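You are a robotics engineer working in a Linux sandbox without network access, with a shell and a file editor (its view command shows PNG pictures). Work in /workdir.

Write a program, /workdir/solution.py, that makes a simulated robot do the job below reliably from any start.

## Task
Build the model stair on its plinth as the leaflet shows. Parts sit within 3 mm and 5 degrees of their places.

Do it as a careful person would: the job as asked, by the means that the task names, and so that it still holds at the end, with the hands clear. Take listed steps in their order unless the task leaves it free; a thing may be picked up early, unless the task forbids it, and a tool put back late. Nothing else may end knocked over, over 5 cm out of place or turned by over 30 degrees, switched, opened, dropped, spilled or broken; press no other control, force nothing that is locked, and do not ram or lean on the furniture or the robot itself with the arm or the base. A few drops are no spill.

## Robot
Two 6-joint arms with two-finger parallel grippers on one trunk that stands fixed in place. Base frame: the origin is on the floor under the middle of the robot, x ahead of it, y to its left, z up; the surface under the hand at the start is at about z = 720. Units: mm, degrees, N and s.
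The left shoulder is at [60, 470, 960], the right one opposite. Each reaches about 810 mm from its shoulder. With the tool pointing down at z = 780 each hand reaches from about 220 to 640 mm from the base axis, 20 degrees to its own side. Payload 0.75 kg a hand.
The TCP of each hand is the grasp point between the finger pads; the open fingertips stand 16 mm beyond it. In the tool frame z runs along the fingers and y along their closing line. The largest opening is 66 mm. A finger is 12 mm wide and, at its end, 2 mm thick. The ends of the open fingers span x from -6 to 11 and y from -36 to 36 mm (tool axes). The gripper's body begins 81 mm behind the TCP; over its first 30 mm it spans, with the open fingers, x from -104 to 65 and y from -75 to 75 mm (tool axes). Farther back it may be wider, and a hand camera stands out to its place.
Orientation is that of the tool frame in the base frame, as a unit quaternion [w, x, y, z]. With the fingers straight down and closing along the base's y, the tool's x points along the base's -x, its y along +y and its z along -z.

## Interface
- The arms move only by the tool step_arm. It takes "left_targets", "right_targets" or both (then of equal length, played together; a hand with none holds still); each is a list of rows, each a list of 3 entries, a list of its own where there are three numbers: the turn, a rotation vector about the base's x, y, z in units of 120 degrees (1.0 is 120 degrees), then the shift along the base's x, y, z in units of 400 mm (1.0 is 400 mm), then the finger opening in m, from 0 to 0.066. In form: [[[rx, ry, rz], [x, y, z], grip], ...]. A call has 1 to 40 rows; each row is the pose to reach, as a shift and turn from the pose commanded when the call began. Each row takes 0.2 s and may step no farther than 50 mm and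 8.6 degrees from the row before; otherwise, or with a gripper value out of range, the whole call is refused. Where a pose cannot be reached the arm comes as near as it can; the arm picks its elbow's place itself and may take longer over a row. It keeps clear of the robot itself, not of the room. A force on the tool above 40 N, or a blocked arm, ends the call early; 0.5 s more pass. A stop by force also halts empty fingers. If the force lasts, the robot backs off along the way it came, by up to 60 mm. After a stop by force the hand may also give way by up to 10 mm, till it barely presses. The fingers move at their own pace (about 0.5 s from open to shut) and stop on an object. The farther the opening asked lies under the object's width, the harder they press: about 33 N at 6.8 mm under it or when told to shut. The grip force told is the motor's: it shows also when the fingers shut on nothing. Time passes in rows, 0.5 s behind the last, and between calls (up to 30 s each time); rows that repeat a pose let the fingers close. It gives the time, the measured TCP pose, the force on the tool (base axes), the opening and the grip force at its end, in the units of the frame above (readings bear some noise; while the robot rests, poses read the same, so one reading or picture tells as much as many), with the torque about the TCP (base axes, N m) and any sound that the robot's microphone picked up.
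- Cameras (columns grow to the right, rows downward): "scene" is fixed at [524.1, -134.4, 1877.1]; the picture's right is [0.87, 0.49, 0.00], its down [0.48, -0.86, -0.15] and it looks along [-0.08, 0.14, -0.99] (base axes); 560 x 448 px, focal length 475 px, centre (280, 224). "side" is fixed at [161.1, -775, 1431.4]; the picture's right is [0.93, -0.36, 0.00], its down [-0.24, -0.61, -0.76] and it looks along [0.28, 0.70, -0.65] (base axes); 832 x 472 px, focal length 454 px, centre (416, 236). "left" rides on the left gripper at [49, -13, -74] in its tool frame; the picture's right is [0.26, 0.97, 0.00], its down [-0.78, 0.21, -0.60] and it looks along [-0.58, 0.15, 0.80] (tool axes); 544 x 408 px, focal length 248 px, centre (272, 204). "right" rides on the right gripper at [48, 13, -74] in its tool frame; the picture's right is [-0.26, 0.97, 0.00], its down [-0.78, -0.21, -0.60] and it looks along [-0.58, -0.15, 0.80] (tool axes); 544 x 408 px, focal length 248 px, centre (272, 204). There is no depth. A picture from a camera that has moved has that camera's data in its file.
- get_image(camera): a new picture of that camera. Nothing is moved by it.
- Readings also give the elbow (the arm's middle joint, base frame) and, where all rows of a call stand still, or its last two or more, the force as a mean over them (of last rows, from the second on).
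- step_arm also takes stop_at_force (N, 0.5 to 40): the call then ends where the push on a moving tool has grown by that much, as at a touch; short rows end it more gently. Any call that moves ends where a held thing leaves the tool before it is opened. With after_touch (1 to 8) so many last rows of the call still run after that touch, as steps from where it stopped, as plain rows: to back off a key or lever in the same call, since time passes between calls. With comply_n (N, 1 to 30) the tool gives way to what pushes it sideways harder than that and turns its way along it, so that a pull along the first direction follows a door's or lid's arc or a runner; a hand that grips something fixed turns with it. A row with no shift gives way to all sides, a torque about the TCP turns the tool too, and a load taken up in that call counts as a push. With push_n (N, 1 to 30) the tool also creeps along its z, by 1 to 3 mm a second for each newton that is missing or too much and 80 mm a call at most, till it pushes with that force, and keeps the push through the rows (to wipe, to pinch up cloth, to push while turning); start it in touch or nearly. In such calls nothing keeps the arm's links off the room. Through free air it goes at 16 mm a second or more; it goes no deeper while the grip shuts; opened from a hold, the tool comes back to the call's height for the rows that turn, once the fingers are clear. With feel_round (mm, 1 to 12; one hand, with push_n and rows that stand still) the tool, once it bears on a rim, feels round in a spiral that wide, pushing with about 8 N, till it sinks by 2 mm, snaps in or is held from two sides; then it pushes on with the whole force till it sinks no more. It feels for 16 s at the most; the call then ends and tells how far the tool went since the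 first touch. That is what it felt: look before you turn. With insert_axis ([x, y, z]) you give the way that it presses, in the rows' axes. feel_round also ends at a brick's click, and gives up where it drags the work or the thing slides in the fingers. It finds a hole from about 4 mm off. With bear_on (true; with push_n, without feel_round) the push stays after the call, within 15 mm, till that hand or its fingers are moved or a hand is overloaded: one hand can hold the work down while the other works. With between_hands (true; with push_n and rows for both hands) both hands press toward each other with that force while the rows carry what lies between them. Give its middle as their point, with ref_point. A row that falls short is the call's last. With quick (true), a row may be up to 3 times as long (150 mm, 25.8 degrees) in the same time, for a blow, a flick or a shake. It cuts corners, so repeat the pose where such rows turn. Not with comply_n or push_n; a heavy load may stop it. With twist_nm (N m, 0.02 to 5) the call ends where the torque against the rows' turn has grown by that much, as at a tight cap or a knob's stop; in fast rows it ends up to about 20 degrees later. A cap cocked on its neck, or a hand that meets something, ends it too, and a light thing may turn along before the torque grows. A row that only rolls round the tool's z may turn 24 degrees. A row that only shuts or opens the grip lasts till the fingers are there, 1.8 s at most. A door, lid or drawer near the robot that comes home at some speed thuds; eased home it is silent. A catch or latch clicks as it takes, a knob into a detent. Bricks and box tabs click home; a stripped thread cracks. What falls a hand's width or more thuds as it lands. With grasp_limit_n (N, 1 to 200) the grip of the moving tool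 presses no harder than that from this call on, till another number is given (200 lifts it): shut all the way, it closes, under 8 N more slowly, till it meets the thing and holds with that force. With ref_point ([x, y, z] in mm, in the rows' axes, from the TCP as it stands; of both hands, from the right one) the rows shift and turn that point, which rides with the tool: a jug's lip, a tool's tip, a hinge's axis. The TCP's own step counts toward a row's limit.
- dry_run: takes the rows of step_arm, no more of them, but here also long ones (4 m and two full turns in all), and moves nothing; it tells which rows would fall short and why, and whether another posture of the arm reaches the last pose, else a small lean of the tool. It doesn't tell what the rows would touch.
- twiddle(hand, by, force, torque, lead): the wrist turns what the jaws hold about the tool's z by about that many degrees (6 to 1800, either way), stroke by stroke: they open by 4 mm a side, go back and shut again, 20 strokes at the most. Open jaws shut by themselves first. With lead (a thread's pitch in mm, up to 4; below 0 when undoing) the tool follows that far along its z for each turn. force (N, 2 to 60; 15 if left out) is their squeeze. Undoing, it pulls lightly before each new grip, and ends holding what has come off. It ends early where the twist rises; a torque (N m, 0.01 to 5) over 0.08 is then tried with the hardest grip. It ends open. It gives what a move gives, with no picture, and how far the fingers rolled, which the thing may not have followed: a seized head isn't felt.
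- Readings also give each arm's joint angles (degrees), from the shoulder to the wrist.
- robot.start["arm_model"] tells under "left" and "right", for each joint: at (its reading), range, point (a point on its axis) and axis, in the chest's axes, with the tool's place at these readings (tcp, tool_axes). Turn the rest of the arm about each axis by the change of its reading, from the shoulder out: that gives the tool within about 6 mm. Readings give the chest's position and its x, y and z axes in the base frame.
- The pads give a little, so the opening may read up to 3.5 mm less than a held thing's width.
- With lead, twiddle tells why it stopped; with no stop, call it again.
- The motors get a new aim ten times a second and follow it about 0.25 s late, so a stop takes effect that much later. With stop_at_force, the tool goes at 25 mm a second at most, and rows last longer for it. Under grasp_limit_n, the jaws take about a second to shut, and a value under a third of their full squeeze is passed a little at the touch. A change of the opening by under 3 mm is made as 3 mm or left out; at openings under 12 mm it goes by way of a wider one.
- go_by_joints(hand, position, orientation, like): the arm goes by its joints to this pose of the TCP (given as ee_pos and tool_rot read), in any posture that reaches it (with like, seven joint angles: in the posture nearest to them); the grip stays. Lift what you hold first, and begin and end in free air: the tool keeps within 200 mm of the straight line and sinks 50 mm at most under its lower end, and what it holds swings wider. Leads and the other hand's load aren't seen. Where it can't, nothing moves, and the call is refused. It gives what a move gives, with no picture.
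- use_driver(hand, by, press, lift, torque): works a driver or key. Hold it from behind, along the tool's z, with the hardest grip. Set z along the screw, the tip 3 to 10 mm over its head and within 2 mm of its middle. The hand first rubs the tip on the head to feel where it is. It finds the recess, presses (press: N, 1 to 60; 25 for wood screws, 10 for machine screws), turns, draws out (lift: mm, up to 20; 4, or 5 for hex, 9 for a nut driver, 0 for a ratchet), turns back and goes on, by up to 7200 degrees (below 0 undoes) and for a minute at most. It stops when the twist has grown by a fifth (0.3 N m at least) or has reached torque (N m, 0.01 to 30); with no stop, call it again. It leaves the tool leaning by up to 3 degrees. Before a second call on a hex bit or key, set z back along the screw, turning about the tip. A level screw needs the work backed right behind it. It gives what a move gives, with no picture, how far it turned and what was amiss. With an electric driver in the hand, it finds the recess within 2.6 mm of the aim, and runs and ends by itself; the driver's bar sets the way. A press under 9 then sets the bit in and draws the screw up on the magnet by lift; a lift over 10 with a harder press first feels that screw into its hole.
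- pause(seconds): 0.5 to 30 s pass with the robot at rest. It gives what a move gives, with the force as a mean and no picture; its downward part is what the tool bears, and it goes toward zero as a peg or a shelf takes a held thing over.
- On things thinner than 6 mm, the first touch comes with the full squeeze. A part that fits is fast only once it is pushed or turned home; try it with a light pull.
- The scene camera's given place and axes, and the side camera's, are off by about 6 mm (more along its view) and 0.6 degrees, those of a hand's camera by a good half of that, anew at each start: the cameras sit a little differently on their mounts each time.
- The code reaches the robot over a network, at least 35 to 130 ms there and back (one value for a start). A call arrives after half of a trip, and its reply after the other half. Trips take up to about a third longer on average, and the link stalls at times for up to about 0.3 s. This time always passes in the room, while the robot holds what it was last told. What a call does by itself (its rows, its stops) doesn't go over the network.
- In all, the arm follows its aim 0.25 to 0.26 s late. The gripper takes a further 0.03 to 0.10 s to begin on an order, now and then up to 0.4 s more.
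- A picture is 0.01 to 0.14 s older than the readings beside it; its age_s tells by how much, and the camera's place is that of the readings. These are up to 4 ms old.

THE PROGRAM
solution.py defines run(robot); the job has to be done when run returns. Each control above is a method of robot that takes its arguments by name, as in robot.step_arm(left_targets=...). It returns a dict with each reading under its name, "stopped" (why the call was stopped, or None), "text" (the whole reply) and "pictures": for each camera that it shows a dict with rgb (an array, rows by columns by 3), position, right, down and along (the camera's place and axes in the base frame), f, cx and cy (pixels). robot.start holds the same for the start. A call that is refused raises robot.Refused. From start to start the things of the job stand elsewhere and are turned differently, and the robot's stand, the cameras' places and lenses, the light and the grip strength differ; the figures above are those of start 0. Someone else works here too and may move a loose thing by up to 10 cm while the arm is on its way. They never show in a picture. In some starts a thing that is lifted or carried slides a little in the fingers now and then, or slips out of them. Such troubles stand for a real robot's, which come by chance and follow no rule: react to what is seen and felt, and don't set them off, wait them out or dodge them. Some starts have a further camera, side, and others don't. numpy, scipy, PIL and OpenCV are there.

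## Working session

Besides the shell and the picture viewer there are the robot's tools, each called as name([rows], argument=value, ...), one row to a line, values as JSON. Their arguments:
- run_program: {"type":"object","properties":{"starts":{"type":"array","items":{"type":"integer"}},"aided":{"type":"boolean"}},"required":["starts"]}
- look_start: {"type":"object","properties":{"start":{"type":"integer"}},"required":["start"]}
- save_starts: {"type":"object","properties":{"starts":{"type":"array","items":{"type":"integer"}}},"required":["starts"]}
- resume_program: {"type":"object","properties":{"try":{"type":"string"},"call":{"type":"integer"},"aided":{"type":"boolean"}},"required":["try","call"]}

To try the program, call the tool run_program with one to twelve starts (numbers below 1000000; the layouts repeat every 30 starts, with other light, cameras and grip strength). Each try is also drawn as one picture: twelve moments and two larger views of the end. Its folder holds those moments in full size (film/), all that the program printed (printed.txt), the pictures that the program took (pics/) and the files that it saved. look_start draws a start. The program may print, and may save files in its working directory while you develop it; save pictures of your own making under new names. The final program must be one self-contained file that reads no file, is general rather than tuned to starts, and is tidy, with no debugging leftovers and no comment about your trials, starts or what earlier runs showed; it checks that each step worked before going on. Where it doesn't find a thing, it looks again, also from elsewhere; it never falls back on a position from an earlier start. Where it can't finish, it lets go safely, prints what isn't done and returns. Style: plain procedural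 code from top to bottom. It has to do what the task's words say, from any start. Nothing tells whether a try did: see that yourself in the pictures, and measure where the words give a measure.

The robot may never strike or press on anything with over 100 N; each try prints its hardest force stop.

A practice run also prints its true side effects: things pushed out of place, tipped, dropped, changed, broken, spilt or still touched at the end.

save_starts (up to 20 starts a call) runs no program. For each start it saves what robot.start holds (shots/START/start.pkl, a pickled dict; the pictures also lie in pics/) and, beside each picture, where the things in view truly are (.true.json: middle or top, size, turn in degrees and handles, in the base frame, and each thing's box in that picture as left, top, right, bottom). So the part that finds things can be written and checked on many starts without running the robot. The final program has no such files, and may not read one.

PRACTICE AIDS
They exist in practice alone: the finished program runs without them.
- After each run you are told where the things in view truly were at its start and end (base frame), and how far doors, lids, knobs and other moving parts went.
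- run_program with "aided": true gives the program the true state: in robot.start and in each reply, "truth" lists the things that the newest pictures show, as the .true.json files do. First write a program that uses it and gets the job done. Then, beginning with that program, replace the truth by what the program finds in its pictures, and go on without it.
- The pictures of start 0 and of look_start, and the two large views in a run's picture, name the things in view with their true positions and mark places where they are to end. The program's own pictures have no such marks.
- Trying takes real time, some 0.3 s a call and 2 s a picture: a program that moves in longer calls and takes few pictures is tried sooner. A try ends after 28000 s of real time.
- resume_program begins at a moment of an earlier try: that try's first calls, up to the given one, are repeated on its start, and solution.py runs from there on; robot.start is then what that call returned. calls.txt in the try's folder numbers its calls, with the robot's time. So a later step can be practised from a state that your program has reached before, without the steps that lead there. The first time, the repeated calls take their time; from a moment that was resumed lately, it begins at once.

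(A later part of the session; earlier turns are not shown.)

```bash
cd /workdir; cat src/f_look.py
```

```text
# ---------------------------------------------------------------- looking
# One Kalman filter holds the errors of both arms and, in its last six places, that of the part in question.

PART = slice(48, 54)
PINCH = np.array([PAD, 0, 12])
FIT_FLOOR = variances(0.12, 0.12, 0.12, 0.06, 0.06, 0.06)
ASTRAY = block_diag(*[np.zeros((18, 18)), variances(1.5, 1.5, 1.5, 0.5, 0.5, 0.5)] * 2, np.zeros((6, 6)))
SLID = block_diag(np.zeros((48, 48)), variances(4, 0.8, 4, 2, 6, 2))
SHIFTED = block_diag(np.zeros((48, 48)), variances(4, 4, 2, 2, 2, 4))
BEARING = {name: block_diag(np.kron(np.diag(side), variances(*[0] * 18, 0.3, 0.3, 0.3, 0.1, 0.1, 0.1)),
                            variances(0.4, 0.1, 0.4, 0.3, 0.7, 0.3)) for name, side in zip(SHOULDERS, np.eye(2))}
FAIR, GOOD = 0.42, 0.7
LENS = dict(f=248, centre=np.array([271.5, 203.5]), extent=np.array([544, 408]))


def doubt_part(world, *deviations):
    """Takes up a part whose pose is this uncertain: in the tool's axes if it is held, else in the bench's."""
    world['doubt'][PART] = world['doubt'][:, PART] = 0
    world['doubt'][PART, PART] = variances(*deviations)


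def hand_view(world, arm):
    """A new picture from a hand. The pose told with it differs a little from the arm's reading; that skew is noted."""
    picture = world['robot'].get_image(camera=arm['name'])['pictures'][arm['name']]
    T = inverse(frame(SHOULDERS[arm['name']])) @ camera_of(picture) @ inverse(arm['read_mount'])
    arm.update(q=joints_of(T), skew=(arm['skew'] + gap(inverse(arm['read']) @ T, np.eye(4))) / 2)
    return dict(view_of(picture, tool(arm) @ arm['mount']), arm=arm)


def edges_in(world, view, part=None, M=np.eye(4)):
    """The edges that a view should show of the part, or else of the plinth, the racks and the stair so far, once moved by M."""
    others = [p for p in world['parts'] if p['T'] is not None and p is not part]
    standing = world['fixed'] + [(p['kind']['form'], p['T']) for p in others if p['done']]
    loose = [(p['kind']['form'], pose_of(world, p)) for p in others if not p['done']]
    screens = [body for arm in world['arms'].values() for body in arm_bodies(arm)[:2 if arm is view.get('arm') else 5]]
    if part is None:
        return sight(view, [(form, M @ T) for form, T in standing], [], screens + [(form, M @ T) for form, T in loose])
    return sight(view, [(part['kind']['form'], M @ pose_of(world, part))], standing + loose, screens, 3.0)


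def about_of(part):
    return PINCH if part['holder'] else carry(part['T'], part['kind']['middle'])


def shown_by(world, view, part, errors):
    """The frame of the part, or else of the bench, as the view's camera would see it with those errors."""
    arm, T = view['arm'], np.eye(4) if part is None else motion(errors[..., PART], about_of(part)) @ part['T']
    if part is not None and part['holder']:
        holder = world['arms'][part['holder']]
        T = tool_at(holder, holder['q'], errors[..., holder['span']]) @ T
    return view['T'] @ inverse(tool_at(arm, arm['q'], errors[..., arm['span']]) @ arm['mount']) @ T


def spread_in(world, view, part, pivot):
    """How the errors move the part or the bench about pivot in a view, and the covariance of that motion."""
    errors = world['errors']
    slopes = gap(shown_by(world, view, part, errors + 0.01 * np.eye(54)), shown_by(world, view, part, errors), pivot).T / 0.01
    return slopes, slopes @ world['doubt'] @ slopes.T + FIT_FLOOR


def correct(world, edges, part, pose):
    """Corrects all beliefs by edges that were drawn for the part, or else the bench, at a pose that nearly fits their view."""
    view, errors, pivot = edges['view'], world['errors'], edges['points'].mean(0)
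    slopes, spread = spread_in(world, view, part, pivot)
    mean = gap(shown_by(world, view, part, errors), pose, pivot)
    x, left, match = settle([edges], pivot, spread, widths=(1.3, 0.8), mean=mean)
    shot(view, edges, motion(x, pivot), part and part['name'], match, x - mean, left, spread)  #D
    if match < FAIR:
        return
    gain, fitted, e = world['doubt'] @ slopes.T @ np.linalg.inv(spread), motion(x, pivot) @ pose, errors
    for _ in range(3):
        e = errors + gain @ (gap(fitted, shown_by(world, view, part, e), pivot) + slopes @ (e - errors))
    errors[:] = e
    world['doubt'] -= gain @ (spread - left) @ gain.T
    world['doubt'] = (world['doubt'] + world['doubt'].T) / 2
    if part is not None:
        part['T'] = motion(errors[PART], about_of(part)) @ part['T']
        errors[PART] = 0


def locate(world, views, part=None, enough=GOOD):
    """Fits the part, or else the standing things, to the hands' views and corrects all beliefs.

    Where they don't match well enough it searches more widely. Gives how well they match, or None if they should not show."""
    for view in views:
        view['T'] = tool(view['arm']) @ view['arm']['mount']
    sets = [edges for edges in (edges_in(world, view, part) for view in views) if edges['weight'].sum() > 8]
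    if not sets:
        return None
    pivot, doubt, best = np.vstack([edges['points'] for edges in sets]).mean(0), world['doubt'], None
    for wider, enough in ((0, enough), (1, FAIR + 0.1), (7, 0))[:2 if part is None else 3]:
        world['doubt'] = doubt + wider * (ASTRAY if part is None else SLID if part['holder'] else SHIFTED)
        spread = np.mean([spread_in(world, edges['view'], part, pivot)[1] for edges in sets], 0)
        M = motion(seek(sets, pivot, spread)[0], pivot)
        moved = [edges_in(world, edges['view'], part, M) for edges in sets]
        moved = [edges for edges in moved if edges['weight'].sum() > 8]
        match = settle(moved, pivot, spread, widths=(1.3, 0.8))[2] if moved else 0
        if best is None or match > max(best[0] + 0.07, FAIR):
            best = match, M, moved, world['doubt']
        if wider: log('   wider', part and part['name'], best[0], match, gap(M, np.eye(4), pivot))  #D
        if best[0] > enough:
            break
    match, M, moved, world['doubt'] = best
    pose = M if part is None else M @ pose_of(world, part)
    for edges in moved:
        correct(world, edges, part, pose)
    return match


def look(world, arms, part=None, enough=GOOD):
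    """Takes a picture with each of the arms and finds in them the standing things, then the part; gives the last match."""
    views = [hand_view(world, arm) for arm in arms]
    matches = [locate(world, [view], None, enough) for view in views]
    return matches[0] if part is None else locate(world, views, part, enough)


def telling(world, arm, part, pivot):
    """The information that the arm's picture would give on the part's shift and turn about pivot, relative to the stair."""
    view = dict(LENS, T=tool(arm) @ arm['mount'], arm=arm)
    spread = FIT_FLOOR
    for edges, known in ((edges_in(world, view, part), variances(50, 50, 50, 50, 50, 50)),
                         (edges_in(world, view), variances(0.6, 0.6, 0.6, 0.2, 0.2, 0.2))):
        slopes = slopes_of(view, edges['points'], edges['across'], pivot)[edges['sure']]
        spread = spread + np.linalg.inv(np.linalg.inv(known) + slopes.T @ slopes / 6)
    return np.linalg.inv(spread)


def watch_post(world, part, pose, last):
    """Joint angles from which the free hand best sees the held part at pose, on its way to last; the best first."""
    arm, kind = world['arms'][part['holder']], part['kind']
    watcher, grasp = other_arm(world, arm), inverse(part['T'])
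    there = dict(arm, q=joints_for(arm, pose @ grasp))
    swept = [body for back in (0, BACK_OFF[-1]) for body in arm_bodies(dict(arm, q=joints_for(arm, last @ grasp @ frame(-back * EZ))))]
    feet = carry(pose, kind['feet'])
    points = np.vstack([carry(pose, kind['skin'][::len(kind['skin']) // 24])] + [feet] * 4)
    span, pivot = size(np.ptp(points, axis=0)), feet.mean(0)
    posts = viewpoints(world, watcher, points, (100 + span / 4, 300 + span / 4), part, (), swept)[:14]
    known = np.linalg.inv(variances(3, 3, 3, 3, 3, 3))
    known += telling(dict(world, arms={arm['name']: there, watcher['name']: watcher}), there, part, pivot) / 4
    levers = np.vstack([np.c_[np.eye(3), np.radians(np.cross(foot - pivot, np.eye(3)))] for foot in feet])
    blurs = []
    for q in posts:
        eye = dict(watcher, q=q, width=WIDEST)
        total = known + telling(dict(world, arms={arm['name']: there, watcher['name']: eye}), eye, part, pivot)
        blurs.append(np.sqrt(np.trace(levers @ np.linalg.inv(total) @ levers.T) / len(feet)))
    log('  posts', np.array(blurs))  #D
    return [posts[k] for k in np.argsort(blurs + 0.01 * np.arange(len(posts)))]


def fit_mount(start, arm):
    """Finds how a camera sits on its hand from the outline of the fingers in its picture."""
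    view = view_of(start['pictures'][arm['name']], arm['mount'])
    edges = sight(view, [(BLADES[side], frame(side * arm['width'] / 2 * EY)) for side in (1, -1)], [])
    edges, pivot = some(edges, edges['sure'] & (edges['points'][:, 2] > -31)), arm['mount'][:3, 3]
    x, _, match = seek([edges], pivot, variances(4, 4, 4, 0.3, 0.3, 0.3), grid((12, 1.5), (9, 1.5), (12, 1.5), 0, 0, 0))
    log('mount', arm['name'], x, match)  #D
    if match > 0.4:
        arm['mount'] = inverse(motion(x, pivot)) @ arm['mount']


def scene_view(world):
    picture = world['robot'].get_image(camera='scene')['pictures']['scene']
    return view_of(picture, world.get('scene', camera_of(picture)))


def fit_bench(world):
    """Finds the plinth and the racks in the scene camera's picture, and sets the bench frame by them."""
    view = scene_view(world)
    camera, base = view['T'], frame((-520, 0, -720))
    for spread, trials in ((variances(60, 60, 6, 0.4, 0.4, 2), grid((200, 8), (240, 8), 0, 0, 0, (4, 4))),
                           (variances(4, 4, 6, 0.4, 0.4, 1), None)):
        edges = sight(dict(view, T=base @ camera), world['fixed'], [(p['kind']['form'], p['T']) for p in world['parts'] if p['racked']])
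        x, _, match = seek([edges], np.zeros(3), spread, trials)
        shot(edges['view'], edges, motion(x), 'bench', match, x, _, spread)  #D
        base = inverse(motion(x)) @ base
    world['scene'] = base @ camera
    origin = inverse(base)[:3, 3]
    world['base'] = spin(EZ, turn_of(base)[2]) @ frame((-origin[0], -origin[1], -origin[2]))
    for name, arm in world['arms'].items():
        arm['base'] = world['base'] @ frame(SHOULDERS[name])
    world['furniture'] = [(BENCH_TOP, np.eye(4)), (STAND, world['base'])]
    return match > 0.2


def fit_leaflet(world, view):
    """Finds the leaflet, which stands behind the plinth, by its outline."""
    guess = frame((150, 220, 0))
    edges = sight(view, [(LEAFLET, guess)], [])
    edges = some(edges, carry(inverse(guess), edges['points']) @ (260, 0, -150) < 100)
    x, _, match = seek([edges], guess[:3, 3], variances(50, 90, 2, 0.3, 0.3, 10), grid((100, 8), (220, 8), 0, 0, 0, (28, 4)))
    shot(view, edges, motion(x, guess[:3, 3]), 'leaflet', match, x, _, _)  #D
    world['furniture'].append((LEAFLET, motion(x, guess[:3, 3]) @ guess))


def traces_of(world, view, part):
    """Where a view has the part's colour, and where it has that colour though nothing known would give it."""
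    width, height = view['extent']
    pixels = np.stack(np.meshgrid(np.arange(0.5, width, 2), np.arange(0.5, height, 2)), -1)
    rays, eye = rays_of(view, pixels.reshape(-1, 2)), view['T'][:3, 3]
    arms = [body for arm in world['arms'].values() for body in arm_bodies(arm)[:2 if arm is view.get('arm') else 5]]
    reach, stuff, _ = cast(things(world, part) + arms, eye, rays)
    ground = eye + rays * reach[:, None]
    stuff[(ground[:, 2] < -3) | (ground[:, 0] > 340)] = BLACK
    stuff = cv2.resize(stuff.reshape(pixels.shape[:2]).astype(np.uint8), (width, height), interpolation=cv2.INTER_NEAREST)
    rgb = cv2.GaussianBlur(view['rgb'].astype(np.float32), (0, 0), 0.7)
    if (stuff == BENCH).mean() > 0.05:
        rgb *= np.array([127, 126, 123]) / np.median(rgb[stuff == BENCH], axis=0)
    bright, yellow = rgb.mean(2), (rgb[..., 1] - rgb[..., 2]) / (rgb.mean(2) + 10)
    if part['kind']['stuff'] == OAK:
        like = np.clip((yellow - 0.2) / 0.12, 0, 1)
    else:
        like = np.clip((bright - 140) / 35, 0, 1) * (np.abs(yellow) < 0.1)
    known = cv2.dilate(np.isin(stuff, (part['kind']['stuff'], BLACK, PAPER)).astype(np.uint8), np.ones((5, 5)))
    return like.astype(np.float32), (like * (1 - known)).astype(np.float32), ground.reshape(*pixels.shape[:2], 3)


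def draped(world, part, T):
    """The pose in which the part would come to rest on what lies under it, if let down from above T."""
    kind = part['kind']
    middle, reach = carry(T, kind['middle']), size(kind['middle'] - kind['form']['low']) + 4
    plan_view = np.stack(np.meshgrid(*[np.arange(-reach, reach, 2)] * 2, indexing='ij'), -1)
    rays = np.c_[plan_view.reshape(-1, 2), np.full(plan_view.size // 2, -1e5)]
    heights = 1e5 * (1 - cast(things(world, part), middle * (1, 1, 0) + 1e5 * EZ, rays)[0]).reshape(plan_view.shape[:2])
    tilts = grid(0, 0, 0, (45, 3), (45, 3), 0)
    poses = motion(tilts, middle) @ T
    points = carry(poses, kind['skin'])
    cells = np.clip(np.round((points - middle + reach)[..., :2] / 2).astype(int), 0, len(heights) - 1)
    lifts = (heights[cells[..., 0], cells[..., 1]] - points[..., 2]).max(1)
    best = (lifts + 0.04 * size(tilts)).argmin()
    return frame(lifts[best] * EZ) @ poses[best]


def fit_ends(world, view, part, T):
    """Slides the handrail along its length until its two ends, which differ, fit a view best; gives the pose and their match."""
    pivot = T[:3, 3]
    for trials in (np.outer(np.arange(-30, 30), np.r_[T[:3, 1], 0, 0, 0]), np.zeros((1, 6))):
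        part['T'] = T
        edges = edges_in(world, view, part)
        along = carry(inverse(T), edges['points'])[:, 1] - part['kind']['middle'][1]
        ends = [some(edges, edges['sure'] & (side * along > 105)) for side in (1, -1)]
        ends = [end for end in ends if len(end['points']) > 5]
        if not ends:
            return T, 0
        start = trials[sum(scan(end, pivot, trials, 1.2) for end in ends).argmax()]
        x, _, match = settle(ends, pivot, variances(1, 1, 0.7, 0.3, 0.3, 0.3), start, mean=start)
        T = motion(x, pivot) @ T
    return T, match * (0.5 + len(ends) / 4)


def candidates(world, view, part, near=None, count=5):
    """Poses in which the part may lie in a view, the best first, each with its score; near is (point, distance)."""
    kind, (like, new, ground) = part['kind'], traces_of(world, view, part)
    weights = new[::2, ::2] ** 2 * (1 if near is None else size((ground - near[0])[..., :2]) < near[1])
    if weights.sum() < 2:
        return []
    inner = kind['form']['low'] + np.outer(np.arange(900), (0.8192, 0.671, 0.5497)) % 1 * (kind['form']['high'] - kind['form']['low'])
    inner, colour, found = inner[depth_in(kind['form'], inner) > 0.5][:60], 0.3 * like + 0.7 * new, []
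    square = np.clip(1.5 * carry(spin(EZ, np.arange(0, 360, 15)), EX), -1, 1)
    count = count if len(part['rests']) < 3 else 2
    for rest in part['rests']:
        points, corners = carry(rest, inner), carry(rest, kind['form']['corners'])
        around = (corners.max(0) + corners.min(0) + square * (np.ptp(corners, axis=0) + 12)) / 2
        seeds = ground.reshape(-1, 3)[CHANCE.choice(weights.size, 6000, p=(weights / weights.sum()).ravel())]
        poses = frame(seeds) @ spin(EZ, CHANCE.uniform(0, 360, 6000)) @ frame(-CHANCE.choice(points, 6000) * (1, 1, 0))
        for step in (4, 2, 0):
            pixels = project(view, carry(poses, points))[0]
            scores, best = sampled(colour, pixels).mean(1) - sampled(new, project(view, carry(poses, around))[0]).mean(1) / 2, []
            left = scores.copy()
            for _ in range(20 if step else count):
                best.append(left.argmax())
                left[size(pixels - pixels[best[-1]]).mean(1) < 0.15 * size(np.ptp(pixels[best[-1]], axis=0))] -= 1
            scores, poses = scores[best], poses[best]
            if step:
                jitter = motion(CHANCE.normal(size=(60, 6)) * step * (1, 1, 0, 0, 0, 1))
                poses = np.vstack([poses, (poses[:, None] @ jitter).reshape(-1, 4, 4)])
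        poses = poses[scores > 0.18]
        found += list(np.vstack([poses, poses[:count // 3 + 1] @ spin(EZ, 180)]) @ rest)
    results, kept, yaw = [], part['T'], 12 if size(kind['middle'] - kind['form']['low']) < 35 else 3
    for T in found:
        eye, seen_at = view['T'][:3, 3], carry(T, kind['middle'])
        along = (carry(draped(world, part, T), kind['middle'])[2] - eye[2]) / (seen_at[2] - eye[2])
        T = draped(world, part, frame((seen_at - eye) * (along - 1)) @ T)
        tilt = 0.5 + 0.3 * np.degrees(np.arccos(min(1, (part['rests'][:, 2, :3] @ T[2, :3]).max())))
        for spread in (variances(5, 5, 1 + tilt / 2, tilt, tilt, yaw), variances(1.5, 1.5, 1, tilt, tilt, 2)):
            part['T'] = T
            edges, pivot, match = edges_in(world, view, part), carry(T, kind['middle']), 0
            if len(edges['points']) > 5:
                x, _, match = seek([edges], pivot, spread)
                T = motion(x, pivot) @ T
        if match and edges['rim'].any() and 'arm' in view:
            match *= 0.6 + 0.6 * settle([some(edges, edges['rim'])], pivot, FIT_FLOOR, x, (0.8,), x)[2]
        if match and part['name'] == 'handrail':
            T, ends = fit_ends(world, view, part, T)
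            match *= 0.25 + ends
        results.append((match * sampled(colour, project(view, carry(T[None], inner))[0]).mean(), T))
    part['T'] = kept
    return sorted(results, key=lambda entry: -entry[0])
```

```bash
cd /workdir; cat src/a_geom.py src/b_arm.py
```

```text
"""Builds the model stair with two arms, guided by the hand cameras. Lengths are in mm, angles in degrees."""
import os; os.environ["OMP_NUM_THREADS"] = os.environ["OPENBLAS_NUM_THREADS"] = "1"  #D
import cv2
import numpy as np
from scipy.linalg import block_diag
from scipy.sparse.csgraph import dijkstra
from scipy.spatial import ConvexHull
from scipy.spatial.distance import cdist
from scipy.spatial.transform import Rotation

# ---------------------------------------------------------------- rigid frames

EX, EY, EZ = np.eye(3)
CHANCE = np.random.default_rng(0)
CROSS = np.cross(np.eye(3), np.eye(3)[:, None]).reshape(3, 9)


def turn(vector):
    K = (np.radians(vector) @ CROSS).reshape(np.shape(vector) + (3,))
    angle = np.radians(size(vector))[..., None, None] + 1e-12
    return np.eye(3) + np.sin(angle) / angle * K + 2 * (np.sin(angle / 2) / angle) ** 2 * (K @ K)


def turn_of(R):
    R = R[..., :3, :3]
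    return np.degrees(Rotation.from_matrix(R.reshape(-1, 3, 3)).as_rotvec()).reshape(R.shape[:-1])


def frame(p=(0, 0, 0), R=np.eye(3)):
    p = np.asarray(p, float)
    T = np.zeros(np.broadcast_shapes(p.shape[:-1], R.shape[:-2]) + (4, 4))
    T[..., :3, :3], T[..., :3, 3], T[..., 3, 3] = R, p, 1
    return T


def spin(axis, angle):
    return frame(R=turn(np.multiply.outer(angle, axis)))


def inverse(T):
    R = np.swapaxes(T[..., :3, :3], -1, -2)
    return frame(-(R @ T[..., :3, 3:])[..., 0], R)


def carry(T, points):
    points = np.asarray(points, float)
    if points.ndim == 1:
        return T[..., :3, :3] @ points + T[..., :3, 3]
    return points @ np.swapaxes(T[..., :3, :3], -1, -2) + T[..., None, :3, 3]


def motion(x, pivot=np.zeros(3)):
    """The rigid motion that turns by x[3:] about pivot and shifts by x[:3]."""
    R = turn(x[..., 3:])
    return frame(pivot + x[..., :3] - R @ pivot, R)


def gap(A, B, pivot=None):
    """The shift and turn, about pivot (B's origin if left out), that take frame B to frame A."""
    pivot = B[:3, 3] if pivot is None else pivot
    M = A @ inverse(B)
    return np.concatenate([carry(M, pivot) - pivot, turn_of(M)], -1)


def unit(v):
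    return v / (np.linalg.norm(v, axis=-1, keepdims=True) + 1e-12)


def size(v):
    return np.linalg.norm(v, axis=-1)


def variances(*deviations):
    return np.diag(np.square(np.array(deviations, float)))


# ---------------------------------------------------------------- solid shapes and their edges

BENCH, WHITE, OAK, WALNUT, BOARD, HOLE, BLACK, PAPER = range(8)


def hull(corners, stuff):
    """A convex piece from its corners: its bounding planes and its edges."""
    corners = np.array(corners, float)
    planes = ConvexHull(corners).equations
    planes = planes[np.unique(np.round(planes, 4) + 0.0, axis=0, return_index=True)[1]]
    on = np.abs(corners @ planes[:, :3].T + planes[:, 3]) < 0.02
    edges = [(corners[i], corners[j]) for i in range(len(corners)) for j in range(i) if (on[i] & on[j]).sum() > 1]
    return dict(planes=planes, edges=edges, stuff=stuff, corners=corners)


def corners_of(x0, x1, y0, y1, z0, z1):
    return [(x, y, z) for x in (x0, x1) for y in (y0, y1) for z in {z0, z1}]


def blocks(boxes, stuff, cuts=()):
    """Convex pieces that fill boxes (x0, x1, y0, y1, z0, z1) less the boxes in cuts."""
    boxes = [np.reshape(b, (3, 2)).astype(float) for b in boxes]
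    for cut in cuts:
        cut, kept = np.reshape(cut, (3, 2)), []
        for b in boxes:
            if (np.minimum(b[:, 1], cut[:, 1]) - np.maximum(b[:, 0], cut[:, 0]) < 1e-6).any():
                kept.append(b)
                continue
            for axis in (2, 1, 0):
                for side, sign in ((0, 1), (1, -1)):
                    if sign * (cut[axis, side] - b[axis, side]) > 1e-6:
                        kept.append(b.copy())
                        kept[-1][axis, 1 - side] = b[axis, side] = cut[axis, side]
        boxes = kept
    return [hull(corners_of(*b.ravel()), stuff) for b in boxes]


def thinned(points, spacing):
    """The indices of one point from each occupied cell of a grid."""
    return np.sort(np.unique(np.round(points / spacing + 0.13), axis=0, return_index=True)[1])


def bore(x, y, z, radius):
    """Points and tangents round the mouth of an upright hole."""
    return [(x + radius * np.cos(a), y + radius * np.sin(a), z, -np.sin(a), np.cos(a), 0) for a in np.arange(12) * np.pi / 6]


def shape(pieces, lathes=(), holes=(), step=2.5):
    """A thing's shape. Lathes are upright: (x, y, [(z, radius), ...], stuff). Holes are given by their level mouths."""
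    edges = [edge for piece in pieces for edge in piece['edges']]
    pieces, rounds = list(pieces), []
    ring = [(np.cos(a), np.sin(a)) for a in np.arange(8) * np.pi / 4]
    for x, y, profile, stuff in lathes:
        for (z0, r0), (z1, r1) in zip(profile, profile[1:]):
            if z1 > z0:
                pieces.append(hull([(x + 0.96 * r * c, y + 0.96 * r * s, z) for z, r in ((z0, r0), (z1, r1))
                                    for c, s in ring], stuff))
                n = max(1, round(np.hypot(z1 - z0, r1 - r0) / step))
                rounds += [(x, y, z0 + (z1 - z0) * t, r0 + (r1 - r0) * t, (r1 - r0) / (z1 - z0), stuff)
                           for t in (np.arange(n) + 0.5) / n]
    count = max(len(p['planes']) for p in pieces)
    planes = np.array([np.vstack([p['planes']] + [p['planes'][:1]] * (count - len(p['planes']))) for p in pieces])
    lows, highs = (np.array([end(p['corners'], 0) for p in pieces]) for end in (np.min, np.max))
    form = dict(planes=planes, stuff=np.array([p['stuff'] for p in pieces]), lows=lows, highs=highs, low=lows.min(0),
                high=highs.max(0), rounds=np.reshape(rounds, (-1, 6)), corners=np.vstack([p['corners'] for p in pieces]),
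                step=step)
    points, tangents = [np.zeros((0, 3))], [np.zeros((0, 3))]
    for a, b in edges:
        n = max(1, round(size(b - a) / step))
        points.append(a + np.outer((np.arange(n) + 0.5) / n, b - a))
        tangents.append(np.tile(unit(b - a), (n, 1)))
    points, tangents = np.vstack(points), np.vstack(tangents)
    u = unit(np.cross(tangents, [0.31, 0.57, 0.76]))
    v = np.cross(tangents, u)
    filled = sum((depth_in(form, points + 0.1 * (u * np.cos(a) + v * np.sin(a))) > 0).astype(int)
                 for a in np.arange(16) * np.pi / 8 + 0.1)
    keep = np.flatnonzero((filled > 0) & (filled < 16) & (filled != 8))
    keep = keep[thinned(points[keep], step / 2)]
    rims = np.reshape(holes, (-1, 6))
    form.update(points=np.vstack([points[keep], rims[:, :3]]), tangents=np.vstack([tangents[keep], rims[:, 3:]]),
                rim=np.arange(len(keep) + len(rims)) >= len(keep))
    return form


def heights_over(form, points):
    """How far each point (in the shape's frame) lies outside the farthest plane of each piece."""
    planes = form['planes']
    return ((points @ planes[..., :3].reshape(-1, 3).T).reshape(len(points), *planes.shape[:2]) + planes[..., 3]).max(2)


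def depth_in(form, points):
    return -heights_over(form, points).min(1)


def skin_of(form, spacing):
    """Points that stand for a shape when it is moved among others."""
    axes = [np.linspace(a, b, int((b - a) / (2 * spacing)) + 2) for a, b in zip(form['low'], form['high'])]
    inner = np.stack(np.meshgrid(*axes), -1).reshape(-1, 3)
    points = np.vstack([form['corners'], form['points'], form['rounds'][:, :3], inner[depth_in(form, inner) > -0.1]])
    return points[thinned(points, spacing)]


def room(balls, radii, bodies, enough=30.0):
    """For each set of balls (set by ball by 3) its least distance from the bodies, up to enough."""
    points, radii = balls.reshape(-1, 3), np.broadcast_to(radii, balls.shape[:-1]).ravel()
    least, near_each = np.full(len(points), float(enough)), radii + enough
    low, high = (points - near_each[:, None]).min(0), (points + near_each[:, None]).max(0)
    for form, T in bodies:
        middle, half = carry(T, (form['low'] + form['high']) / 2), np.abs(T[:3, :3]) @ (form['high'] - form['low']) / 2
        if (middle - half > high).any() or (middle + half < low).any():
            continue
        near = np.flatnonzero(np.abs(points[:, 1] - middle[1]) < half[1] + near_each)
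        for axis in (0, 2):
            near = near[np.abs(points[near, axis] - middle[axis]) < half[axis] + near_each[near]]
        local = (points[near] - T[:3, 3]) @ T[:3, :3]
        rough = size(np.maximum(np.maximum(form['low'] - local, local - form['high']), 0)) - radii[near]
        keep = rough < np.maximum(least.reshape(len(balls), -1).min(1)[near // balls.shape[1]], 0)
        near, local = near[keep], local[keep]
        if len(near):
            boxed = size(np.maximum(np.maximum(form['lows'] - local[:, None], local[:, None] - form['highs']), 0))
            apart = np.maximum(heights_over(form, local), np.where(boxed > 0, boxed, -99)).min(1)
            least[near] = np.minimum(least[near], apart - radii[near])
    return least.reshape(len(balls), -1).min(1)


def cast(bodies, origin, rays):
    """Where rays from origin first meet a body: the multiple of each ray, the stuff and the face's normal."""
    reach, stuff, normal = np.full(len(rays), 1e6), np.full(len(rays), BENCH), np.tile(EZ, (len(rays), 1))
    for form, T in bodies:
        o, d = (origin - T[:3, 3]) @ T[:3, :3], rays @ T[:3, :3] + 1e-9
        a, b = (form['low'] - o) / d, (form['high'] - o) / d
        near = np.flatnonzero(np.maximum(np.minimum(a, b).max(1), 0) < np.minimum(np.maximum(a, b).min(1), reach))
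        if not len(near):
            continue
        planes = form['planes']
        slope = (d[near] @ planes[..., :3].reshape(-1, 3).T).reshape(len(near), *planes.shape[:2])
        t = -(planes[..., :3] @ o + planes[..., 3]) / slope
        entries = np.where(slope < 0, t, -1e9)
        enter = entries.max(2)
        enter[(enter > np.where(slope > 0, t, 1e9).min(2)) | (enter < 0)] = 1e7
        piece, rows = enter.argmin(1), np.arange(len(near))
        first = enter[rows, piece] < reach[near]
        rows, piece, near = rows[first], piece[first], near[first]
        reach[near], stuff[near] = enter[rows, piece], form['stuff'][piece]
        normal[near] = planes[piece, entries[rows, piece].argmax(1), :3] @ T[:3, :3].T
    return reach, stuff, normal
# ---------------------------------------------------------------- the arms
# Joint angles are waist, shoulder, elbow and three of the wrist, each counted about +z or +y of its link.

SHOULDERS = dict(left=(60, 470, 960), right=(60, -470, 960))
LOWEST, HIGHEST = np.array([-150, -70, 24, -166, 10, -166]), np.array([150, 66, 170, 166, 112, 166])
PLAY, SOFTNESS = np.array([0.12, 0.2, 0.14, 0.09, 0.11, 0.08]), np.array([0, 1, 0.8, 4.4, 1.7, 0])
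LEVERS = np.array([11, 11, 9, 3.5, 4.5, 2.5])
ARM_DOUBT = variances(1.2, 1, 1, 3, 3, 3, 14, 14, 10, 0.5, 0.5, 0.7, 1, 1, 1, 0.4, 0.4, 0.4, 0.5, 0.5, 0.5, 0.12, 0.12, 0.12)
WIDEST = 66


def links_of(q):
    """The frames of upper arm, forearm and tool, seen from the shoulder."""
    waist, shoulder, elbow, roll, pitch, twist = np.moveaxis(q, -1, 0)
    upper = spin(EZ, waist) @ spin(EY, shoulder)
    fore = upper @ frame((60, 0, 300)) @ spin(EY, elbow)
    return upper, fore, fore @ frame(300 * EZ) @ spin(EZ, roll) @ spin(EY, pitch) @ spin(EZ, twist) @ frame(199.7 * EZ)


def joints_of(T):
    """The joint angles for tool frames seen from the shoulder; what is out of reach gives a straight elbow."""
    x, y, z = np.moveaxis(carry(T, -199.7 * EZ), -1, 0)
    upper, crook = np.hypot(60, 300), np.arctan2(60, 300)
    bend = np.arccos(np.clip((x * x + y * y + z * z - upper ** 2 - 300 ** 2) / (600 * upper), -1, 1))
    lean = np.arctan2(np.hypot(x, y), z) - np.arctan2(300 * np.sin(bend), upper + 300 * np.cos(bend))
    waist = np.arctan2(y, x)
    R = (spin(EY, -np.degrees(lean + bend)) @ spin(EZ, -np.degrees(waist)) @ T)[..., :3, :3]
    return np.degrees(np.stack([waist, lean - crook, bend + crook, np.arctan2(R[..., 1, 2], R[..., 0, 2]),
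                                np.arccos(np.clip(R[..., 2, 2], -1, 1)), np.arctan2(R[..., 2, 1], -R[..., 2, 0])], -1))


def leeway(q):
    return np.minimum(q - LOWEST, HIGHEST - q).min(-1)


def tool_at(arm, q, errors=None):
    """Where the tool truly is at joint readings q.

    The errors are six joint offsets and the shifts and turns of the shoulder, of the tool, and of the tool just here."""
    e = arm['errors'] if errors is None else errors
    return arm['base'] @ motion(e[..., 6:12]) @ links_of(q + e[..., :6])[2] @ motion(e[..., 12:18] + e[..., 18:])


def joints_for(arm, T):
    e = arm['errors']
    return joints_of(inverse(arm['base'] @ motion(e[6:12])) @ T @ inverse(motion(e[12:18] + e[18:]))) - e[:6]


def tool(arm):
    return tool_at(arm, arm['q'])


def finger_shape(side, whole):
    tip, heel = corners_of(-1.6, 8.5, 0, 1.9, 16, 16), corners_of(-19.5, 18.1, 5.1, 24.1, -33.3, -33.3)
    knuckle = corners_of(-26, 30.5, 6, 27, -52, -42) + corners_of(-21, 22, 8.5, 28, -57, -57)
    pieces = [tip + heel, heel + knuckle, corners_of(-20.6, 20.3, 8.5, 27.5, -81, -57)]
    return shape([hull(np.multiply(p, (1, side, 1)), BLACK) for p in pieces[:3 if whole else 1]], step=3 if whole else 1.5)


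def palm_shape(side):
    return shape(blocks([(-23, 26, -75, 75, -112, -81), (-36, 36, -60, 60, -114, -107), (-40, 25, -28, 28, -215, -112),
                         (45, 66, 13 * side - 12, 13 * side + 12, -92, -70), (-112, -62, -23, 23, -137, -93),
                         (-70, -36, -15, 15, -150, -115)], BLACK), step=8)


FINGERS = {side: finger_shape(side, True) for side in (1, -1)}
BLADES = {side: finger_shape(side, False) for side in (1, -1)}
PALMS = dict(left=palm_shape(-1), right=palm_shape(1))
UPPER_ARM = shape(blocks([(-30, 30, -36, 36, -30, 330), (30, 90, -36, 36, 265, 335)], BLACK), step=20)
FOREARM = shape(blocks([(-32, 32, -36, 36, -30, 325)], BLACK), step=20)
FINGER_SKIN = skin_of(FINGERS[1], 6)
PALM_SKINS = {name: skin_of(form, 14) for name, form in PALMS.items()}
UPPER_SKIN, FORE_SKIN = skin_of(UPPER_ARM, 35), skin_of(FOREARM, 30)


def finger_points(opening):
    """Points on both fingers in the tool frame, for one opening or for each of several."""
    one = FINGER_SKIN + np.multiply.outer(opening, EY / 2)[..., None, :]
    return np.concatenate([one, one * (1, -1, 1)], -2)


def hand_bodies(name, T, opening):
    return [(FINGERS[side], T @ frame(side * opening / 2 * EY)) for side in (1, -1)] + [(PALMS[name], T)]


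def limbs_at(arm, q):
    upper, fore, _ = links_of(q + arm['errors'][:6])
    base = arm['base'] @ motion(arm['errors'][6:12])
    return base @ upper, base @ fore


def arm_bodies(arm):
    upper, fore = limbs_at(arm, arm['q'])
    return hand_bodies(arm['name'], tool(arm), arm['width']) + [(UPPER_ARM, upper), (FOREARM, fore)]


def read_tool(reading, name):
    w, x, y, z = reading[name + '_tool_rot']
    return frame(np.subtract(reading[name + '_ee_pos'], SHOULDERS[name]), Rotation.from_quat([x, y, z, w]).as_matrix())


def camera_of(picture):
    axes = np.array([picture['right'], picture['down'], picture['along']]).T
    return frame(picture['position'], Rotation.from_matrix(axes).as_matrix())


def new_arm(start, name, errors, span):
    """All that is known of an arm; its errors are that span of the world's."""
    T = read_tool(start, name)
    mount = inverse(frame(SHOULDERS[name]) @ T) @ camera_of(start['pictures'][name])
    q = joints_of(T)
    return dict(name=name, base=frame(SHOULDERS[name]), q=q, aim=q, width=start[name + '_width'], opening=WIDEST,
                held=None, read=T, skew=np.zeros(6), read_mount=mount, mount=mount, errors=errors[span], span=span,
                sag=np.zeros(6), play=np.zeros(6), heading=np.zeros(6))


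def take_readings(world, reply):
    """Notes where the arms are and what they have lost; the error that a tool has just where it stands fades as it moves on."""
    for name, arm in world['arms'].items():
        arm['read'] = read_tool(reply, name)
        q, local = joints_of(arm['read'] @ motion(arm['skew'])), slice(arm['span'].stop - 6, arm['span'].stop)
        kept = np.exp(-size((q - arm['q']) * LEVERS) / 150)
        world['errors'][local] *= kept
        world['doubt'][local] *= kept
        world['doubt'][:, local] *= kept
        world['doubt'][local, local] += (1 - kept ** 2) * ARM_DOUBT[18:, 18:]
        arm.update(q=q, width=reply[name + '_width'])
        part = arm['held']
        if part and arm['opening'] == 0 and arm['width'] < 0.4 * part['width']:
            log('LOST', part['name'], arm['width'], (tool(arm) @ part['T'])[:3, 3])  #D
            part.update(T=None, last=(tool(arm) @ part['T'])[:3, 3], holder=None, rests=part['kind']['rests'])
            arm['held'] = None
    return reply


def set_aim(world, arm, reading):
    """Commands the pose at which the arm stands, so that its aim is known from here on."""
    name = arm['name']
    arm['aim'] = joints_of(read_tool(reading, name))
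    take_readings(world, world['robot'].go_by_joints(hand=name, position=reading[name + '_ee_pos'],
                                                     orientation=reading[name + '_tool_rot'],
                                                     like=reading[name + '_joint angles']))
    log('aim set', name, arm['aim'], arm['q'] - arm['aim'])  #D


def aim_for(arm, q, heading):
    """The aim that brings the joints to rest at q: it leads each by its sag and, the way it heads, by its friction."""
    upper, fore, T = links_of(q)
    elbow, wrist, hand = fore[:3, 3], carry(fore, 300 * EZ), carry(T, -100 * EZ)
    moments = [0 * EZ, 7 * elbow + 10 * wrist + 11 * hand, 10 * wrist + 11 * hand - 21 * elbow] + [11 * (hand - wrist)] * 3
    axes = [EZ, upper[:3, 1], fore[:3, 1], fore[:3, 2], (fore @ spin(EZ, q[3]))[:3, 1], T[:3, 2]]
    sag = SOFTNESS * (np.cross(moments, EZ) * axes).sum(1) / 1e4
    return q + sag + arm['sag'] + heading * (PLAY + 0.55 * np.abs(sag) + arm['play'])


def steps_between(a, b, pace):
    """Joint angles that lead from a to b in rows of a length that goes with pace."""
    way = links_of(np.linspace(a, b, 25))[2]
    shift, twist = size(np.diff(way[:, :3, 3], axis=0)), size(turn_of(way[1:] @ inverse(way[:-1])))
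    count = int(24 * max(shift.max() / 46, twist.max() / 8, np.abs(b - a).max() / 24 / 12) / pace) + 1
    return list(np.linspace(a, b, count + 1)[1:])


def send(world, arm, aims):
    """Leads an arm's aim through joint angles; tells whether it got there with all that it held."""
    rows, held = [row for a, b in zip([arm['aim']] + aims, aims) for row in steps_between(a, b, 1)], arm['held']
    while rows:
        batch, rows = np.array(rows[:40]), rows[40:]
        steps = gap(links_of(batch)[2], links_of(arm['aim'])[2])
        targets = [[list(step[3:] / 120), list(step[:3] / 400), arm['opening'] / 1000] for step in steps]
        DEV['batch'] = batch  #D
        reply = take_readings(world, world['robot'].step_arm(**{arm['name'] + '_targets': targets}))
        arm['aim'] = batch[-1]
        if reply['stopped']:
            log('STOPPED', arm['name'], reply['stopped'], reply[arm['name'] + '_ft_force'], arm['width'])  #D
            set_aim(world, arm, reply)
        if reply['stopped'] or arm['held'] is not held:
            return False
    return True


def drive(world, arm, path, pace):
    """Takes the joints through path, and at its end lets go of the lead that their friction needs."""
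    aims, heading = [], np.zeros(6)
    for a, b in zip([arm['q']] + list(path), path):
        turned = np.where(np.abs(b - a) * LEVERS > 0.25, np.sign(b - a), heading)
        aims += [aim_for(arm, q, turned) for q in [a] * (turned != heading).any().item() + steps_between(a, b, pace)]
        heading = turned
    arm['heading'] = heading
    return send(world, arm, aims + [aims[-1]] * 2 + [aim_for(arm, path[-1], 0)])


def learn(arm, goal):
    """Corrects the arm's leads by how far its last move missed the joint angles goal."""
    miss = 0.28 * np.clip(goal - arm['q'], -0.6, 0.6) * np.abs(arm['heading'])
    arm['sag'] = 0.97 * arm['sag'] + 0.75 * miss
    arm['play'] = 0.97 * arm['play'] + 0.25 * miss * arm['heading']


def follow(world, arm, poses, pace):
    """Moves the tool in straight lines through poses."""
    path = []
    for begin, end in zip([tool(arm), *poses], poses):
        step = gap(end, begin)
        count = int(max(size(step[:3]) / 20, size(step[3:]) / 4)) + 1
        path += list(joints_for(arm, motion(np.outer(np.arange(1, count + 1) / count, step), begin[:3, 3]) @ begin))
    smooth = np.abs(np.diff([arm['q']] + path, axis=0)).max() < 40
    return smooth and leeway(np.array(path)).min() > -6 and drive(world, arm, path, pace)


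def glide(world, arm, T, pace=0.3):
    """Moves the tool through free air to T, and learns from how it arrives."""
    arrived = follow(world, arm, [T], pace)
    learn(arm, joints_for(arm, T) if arrived else arm['q'])
    return arrived


def set_fingers(world, arm, opening):
    if opening != arm['opening']:
        arm['opening'] = opening
        send(world, arm, [arm['aim']] * 3)
```

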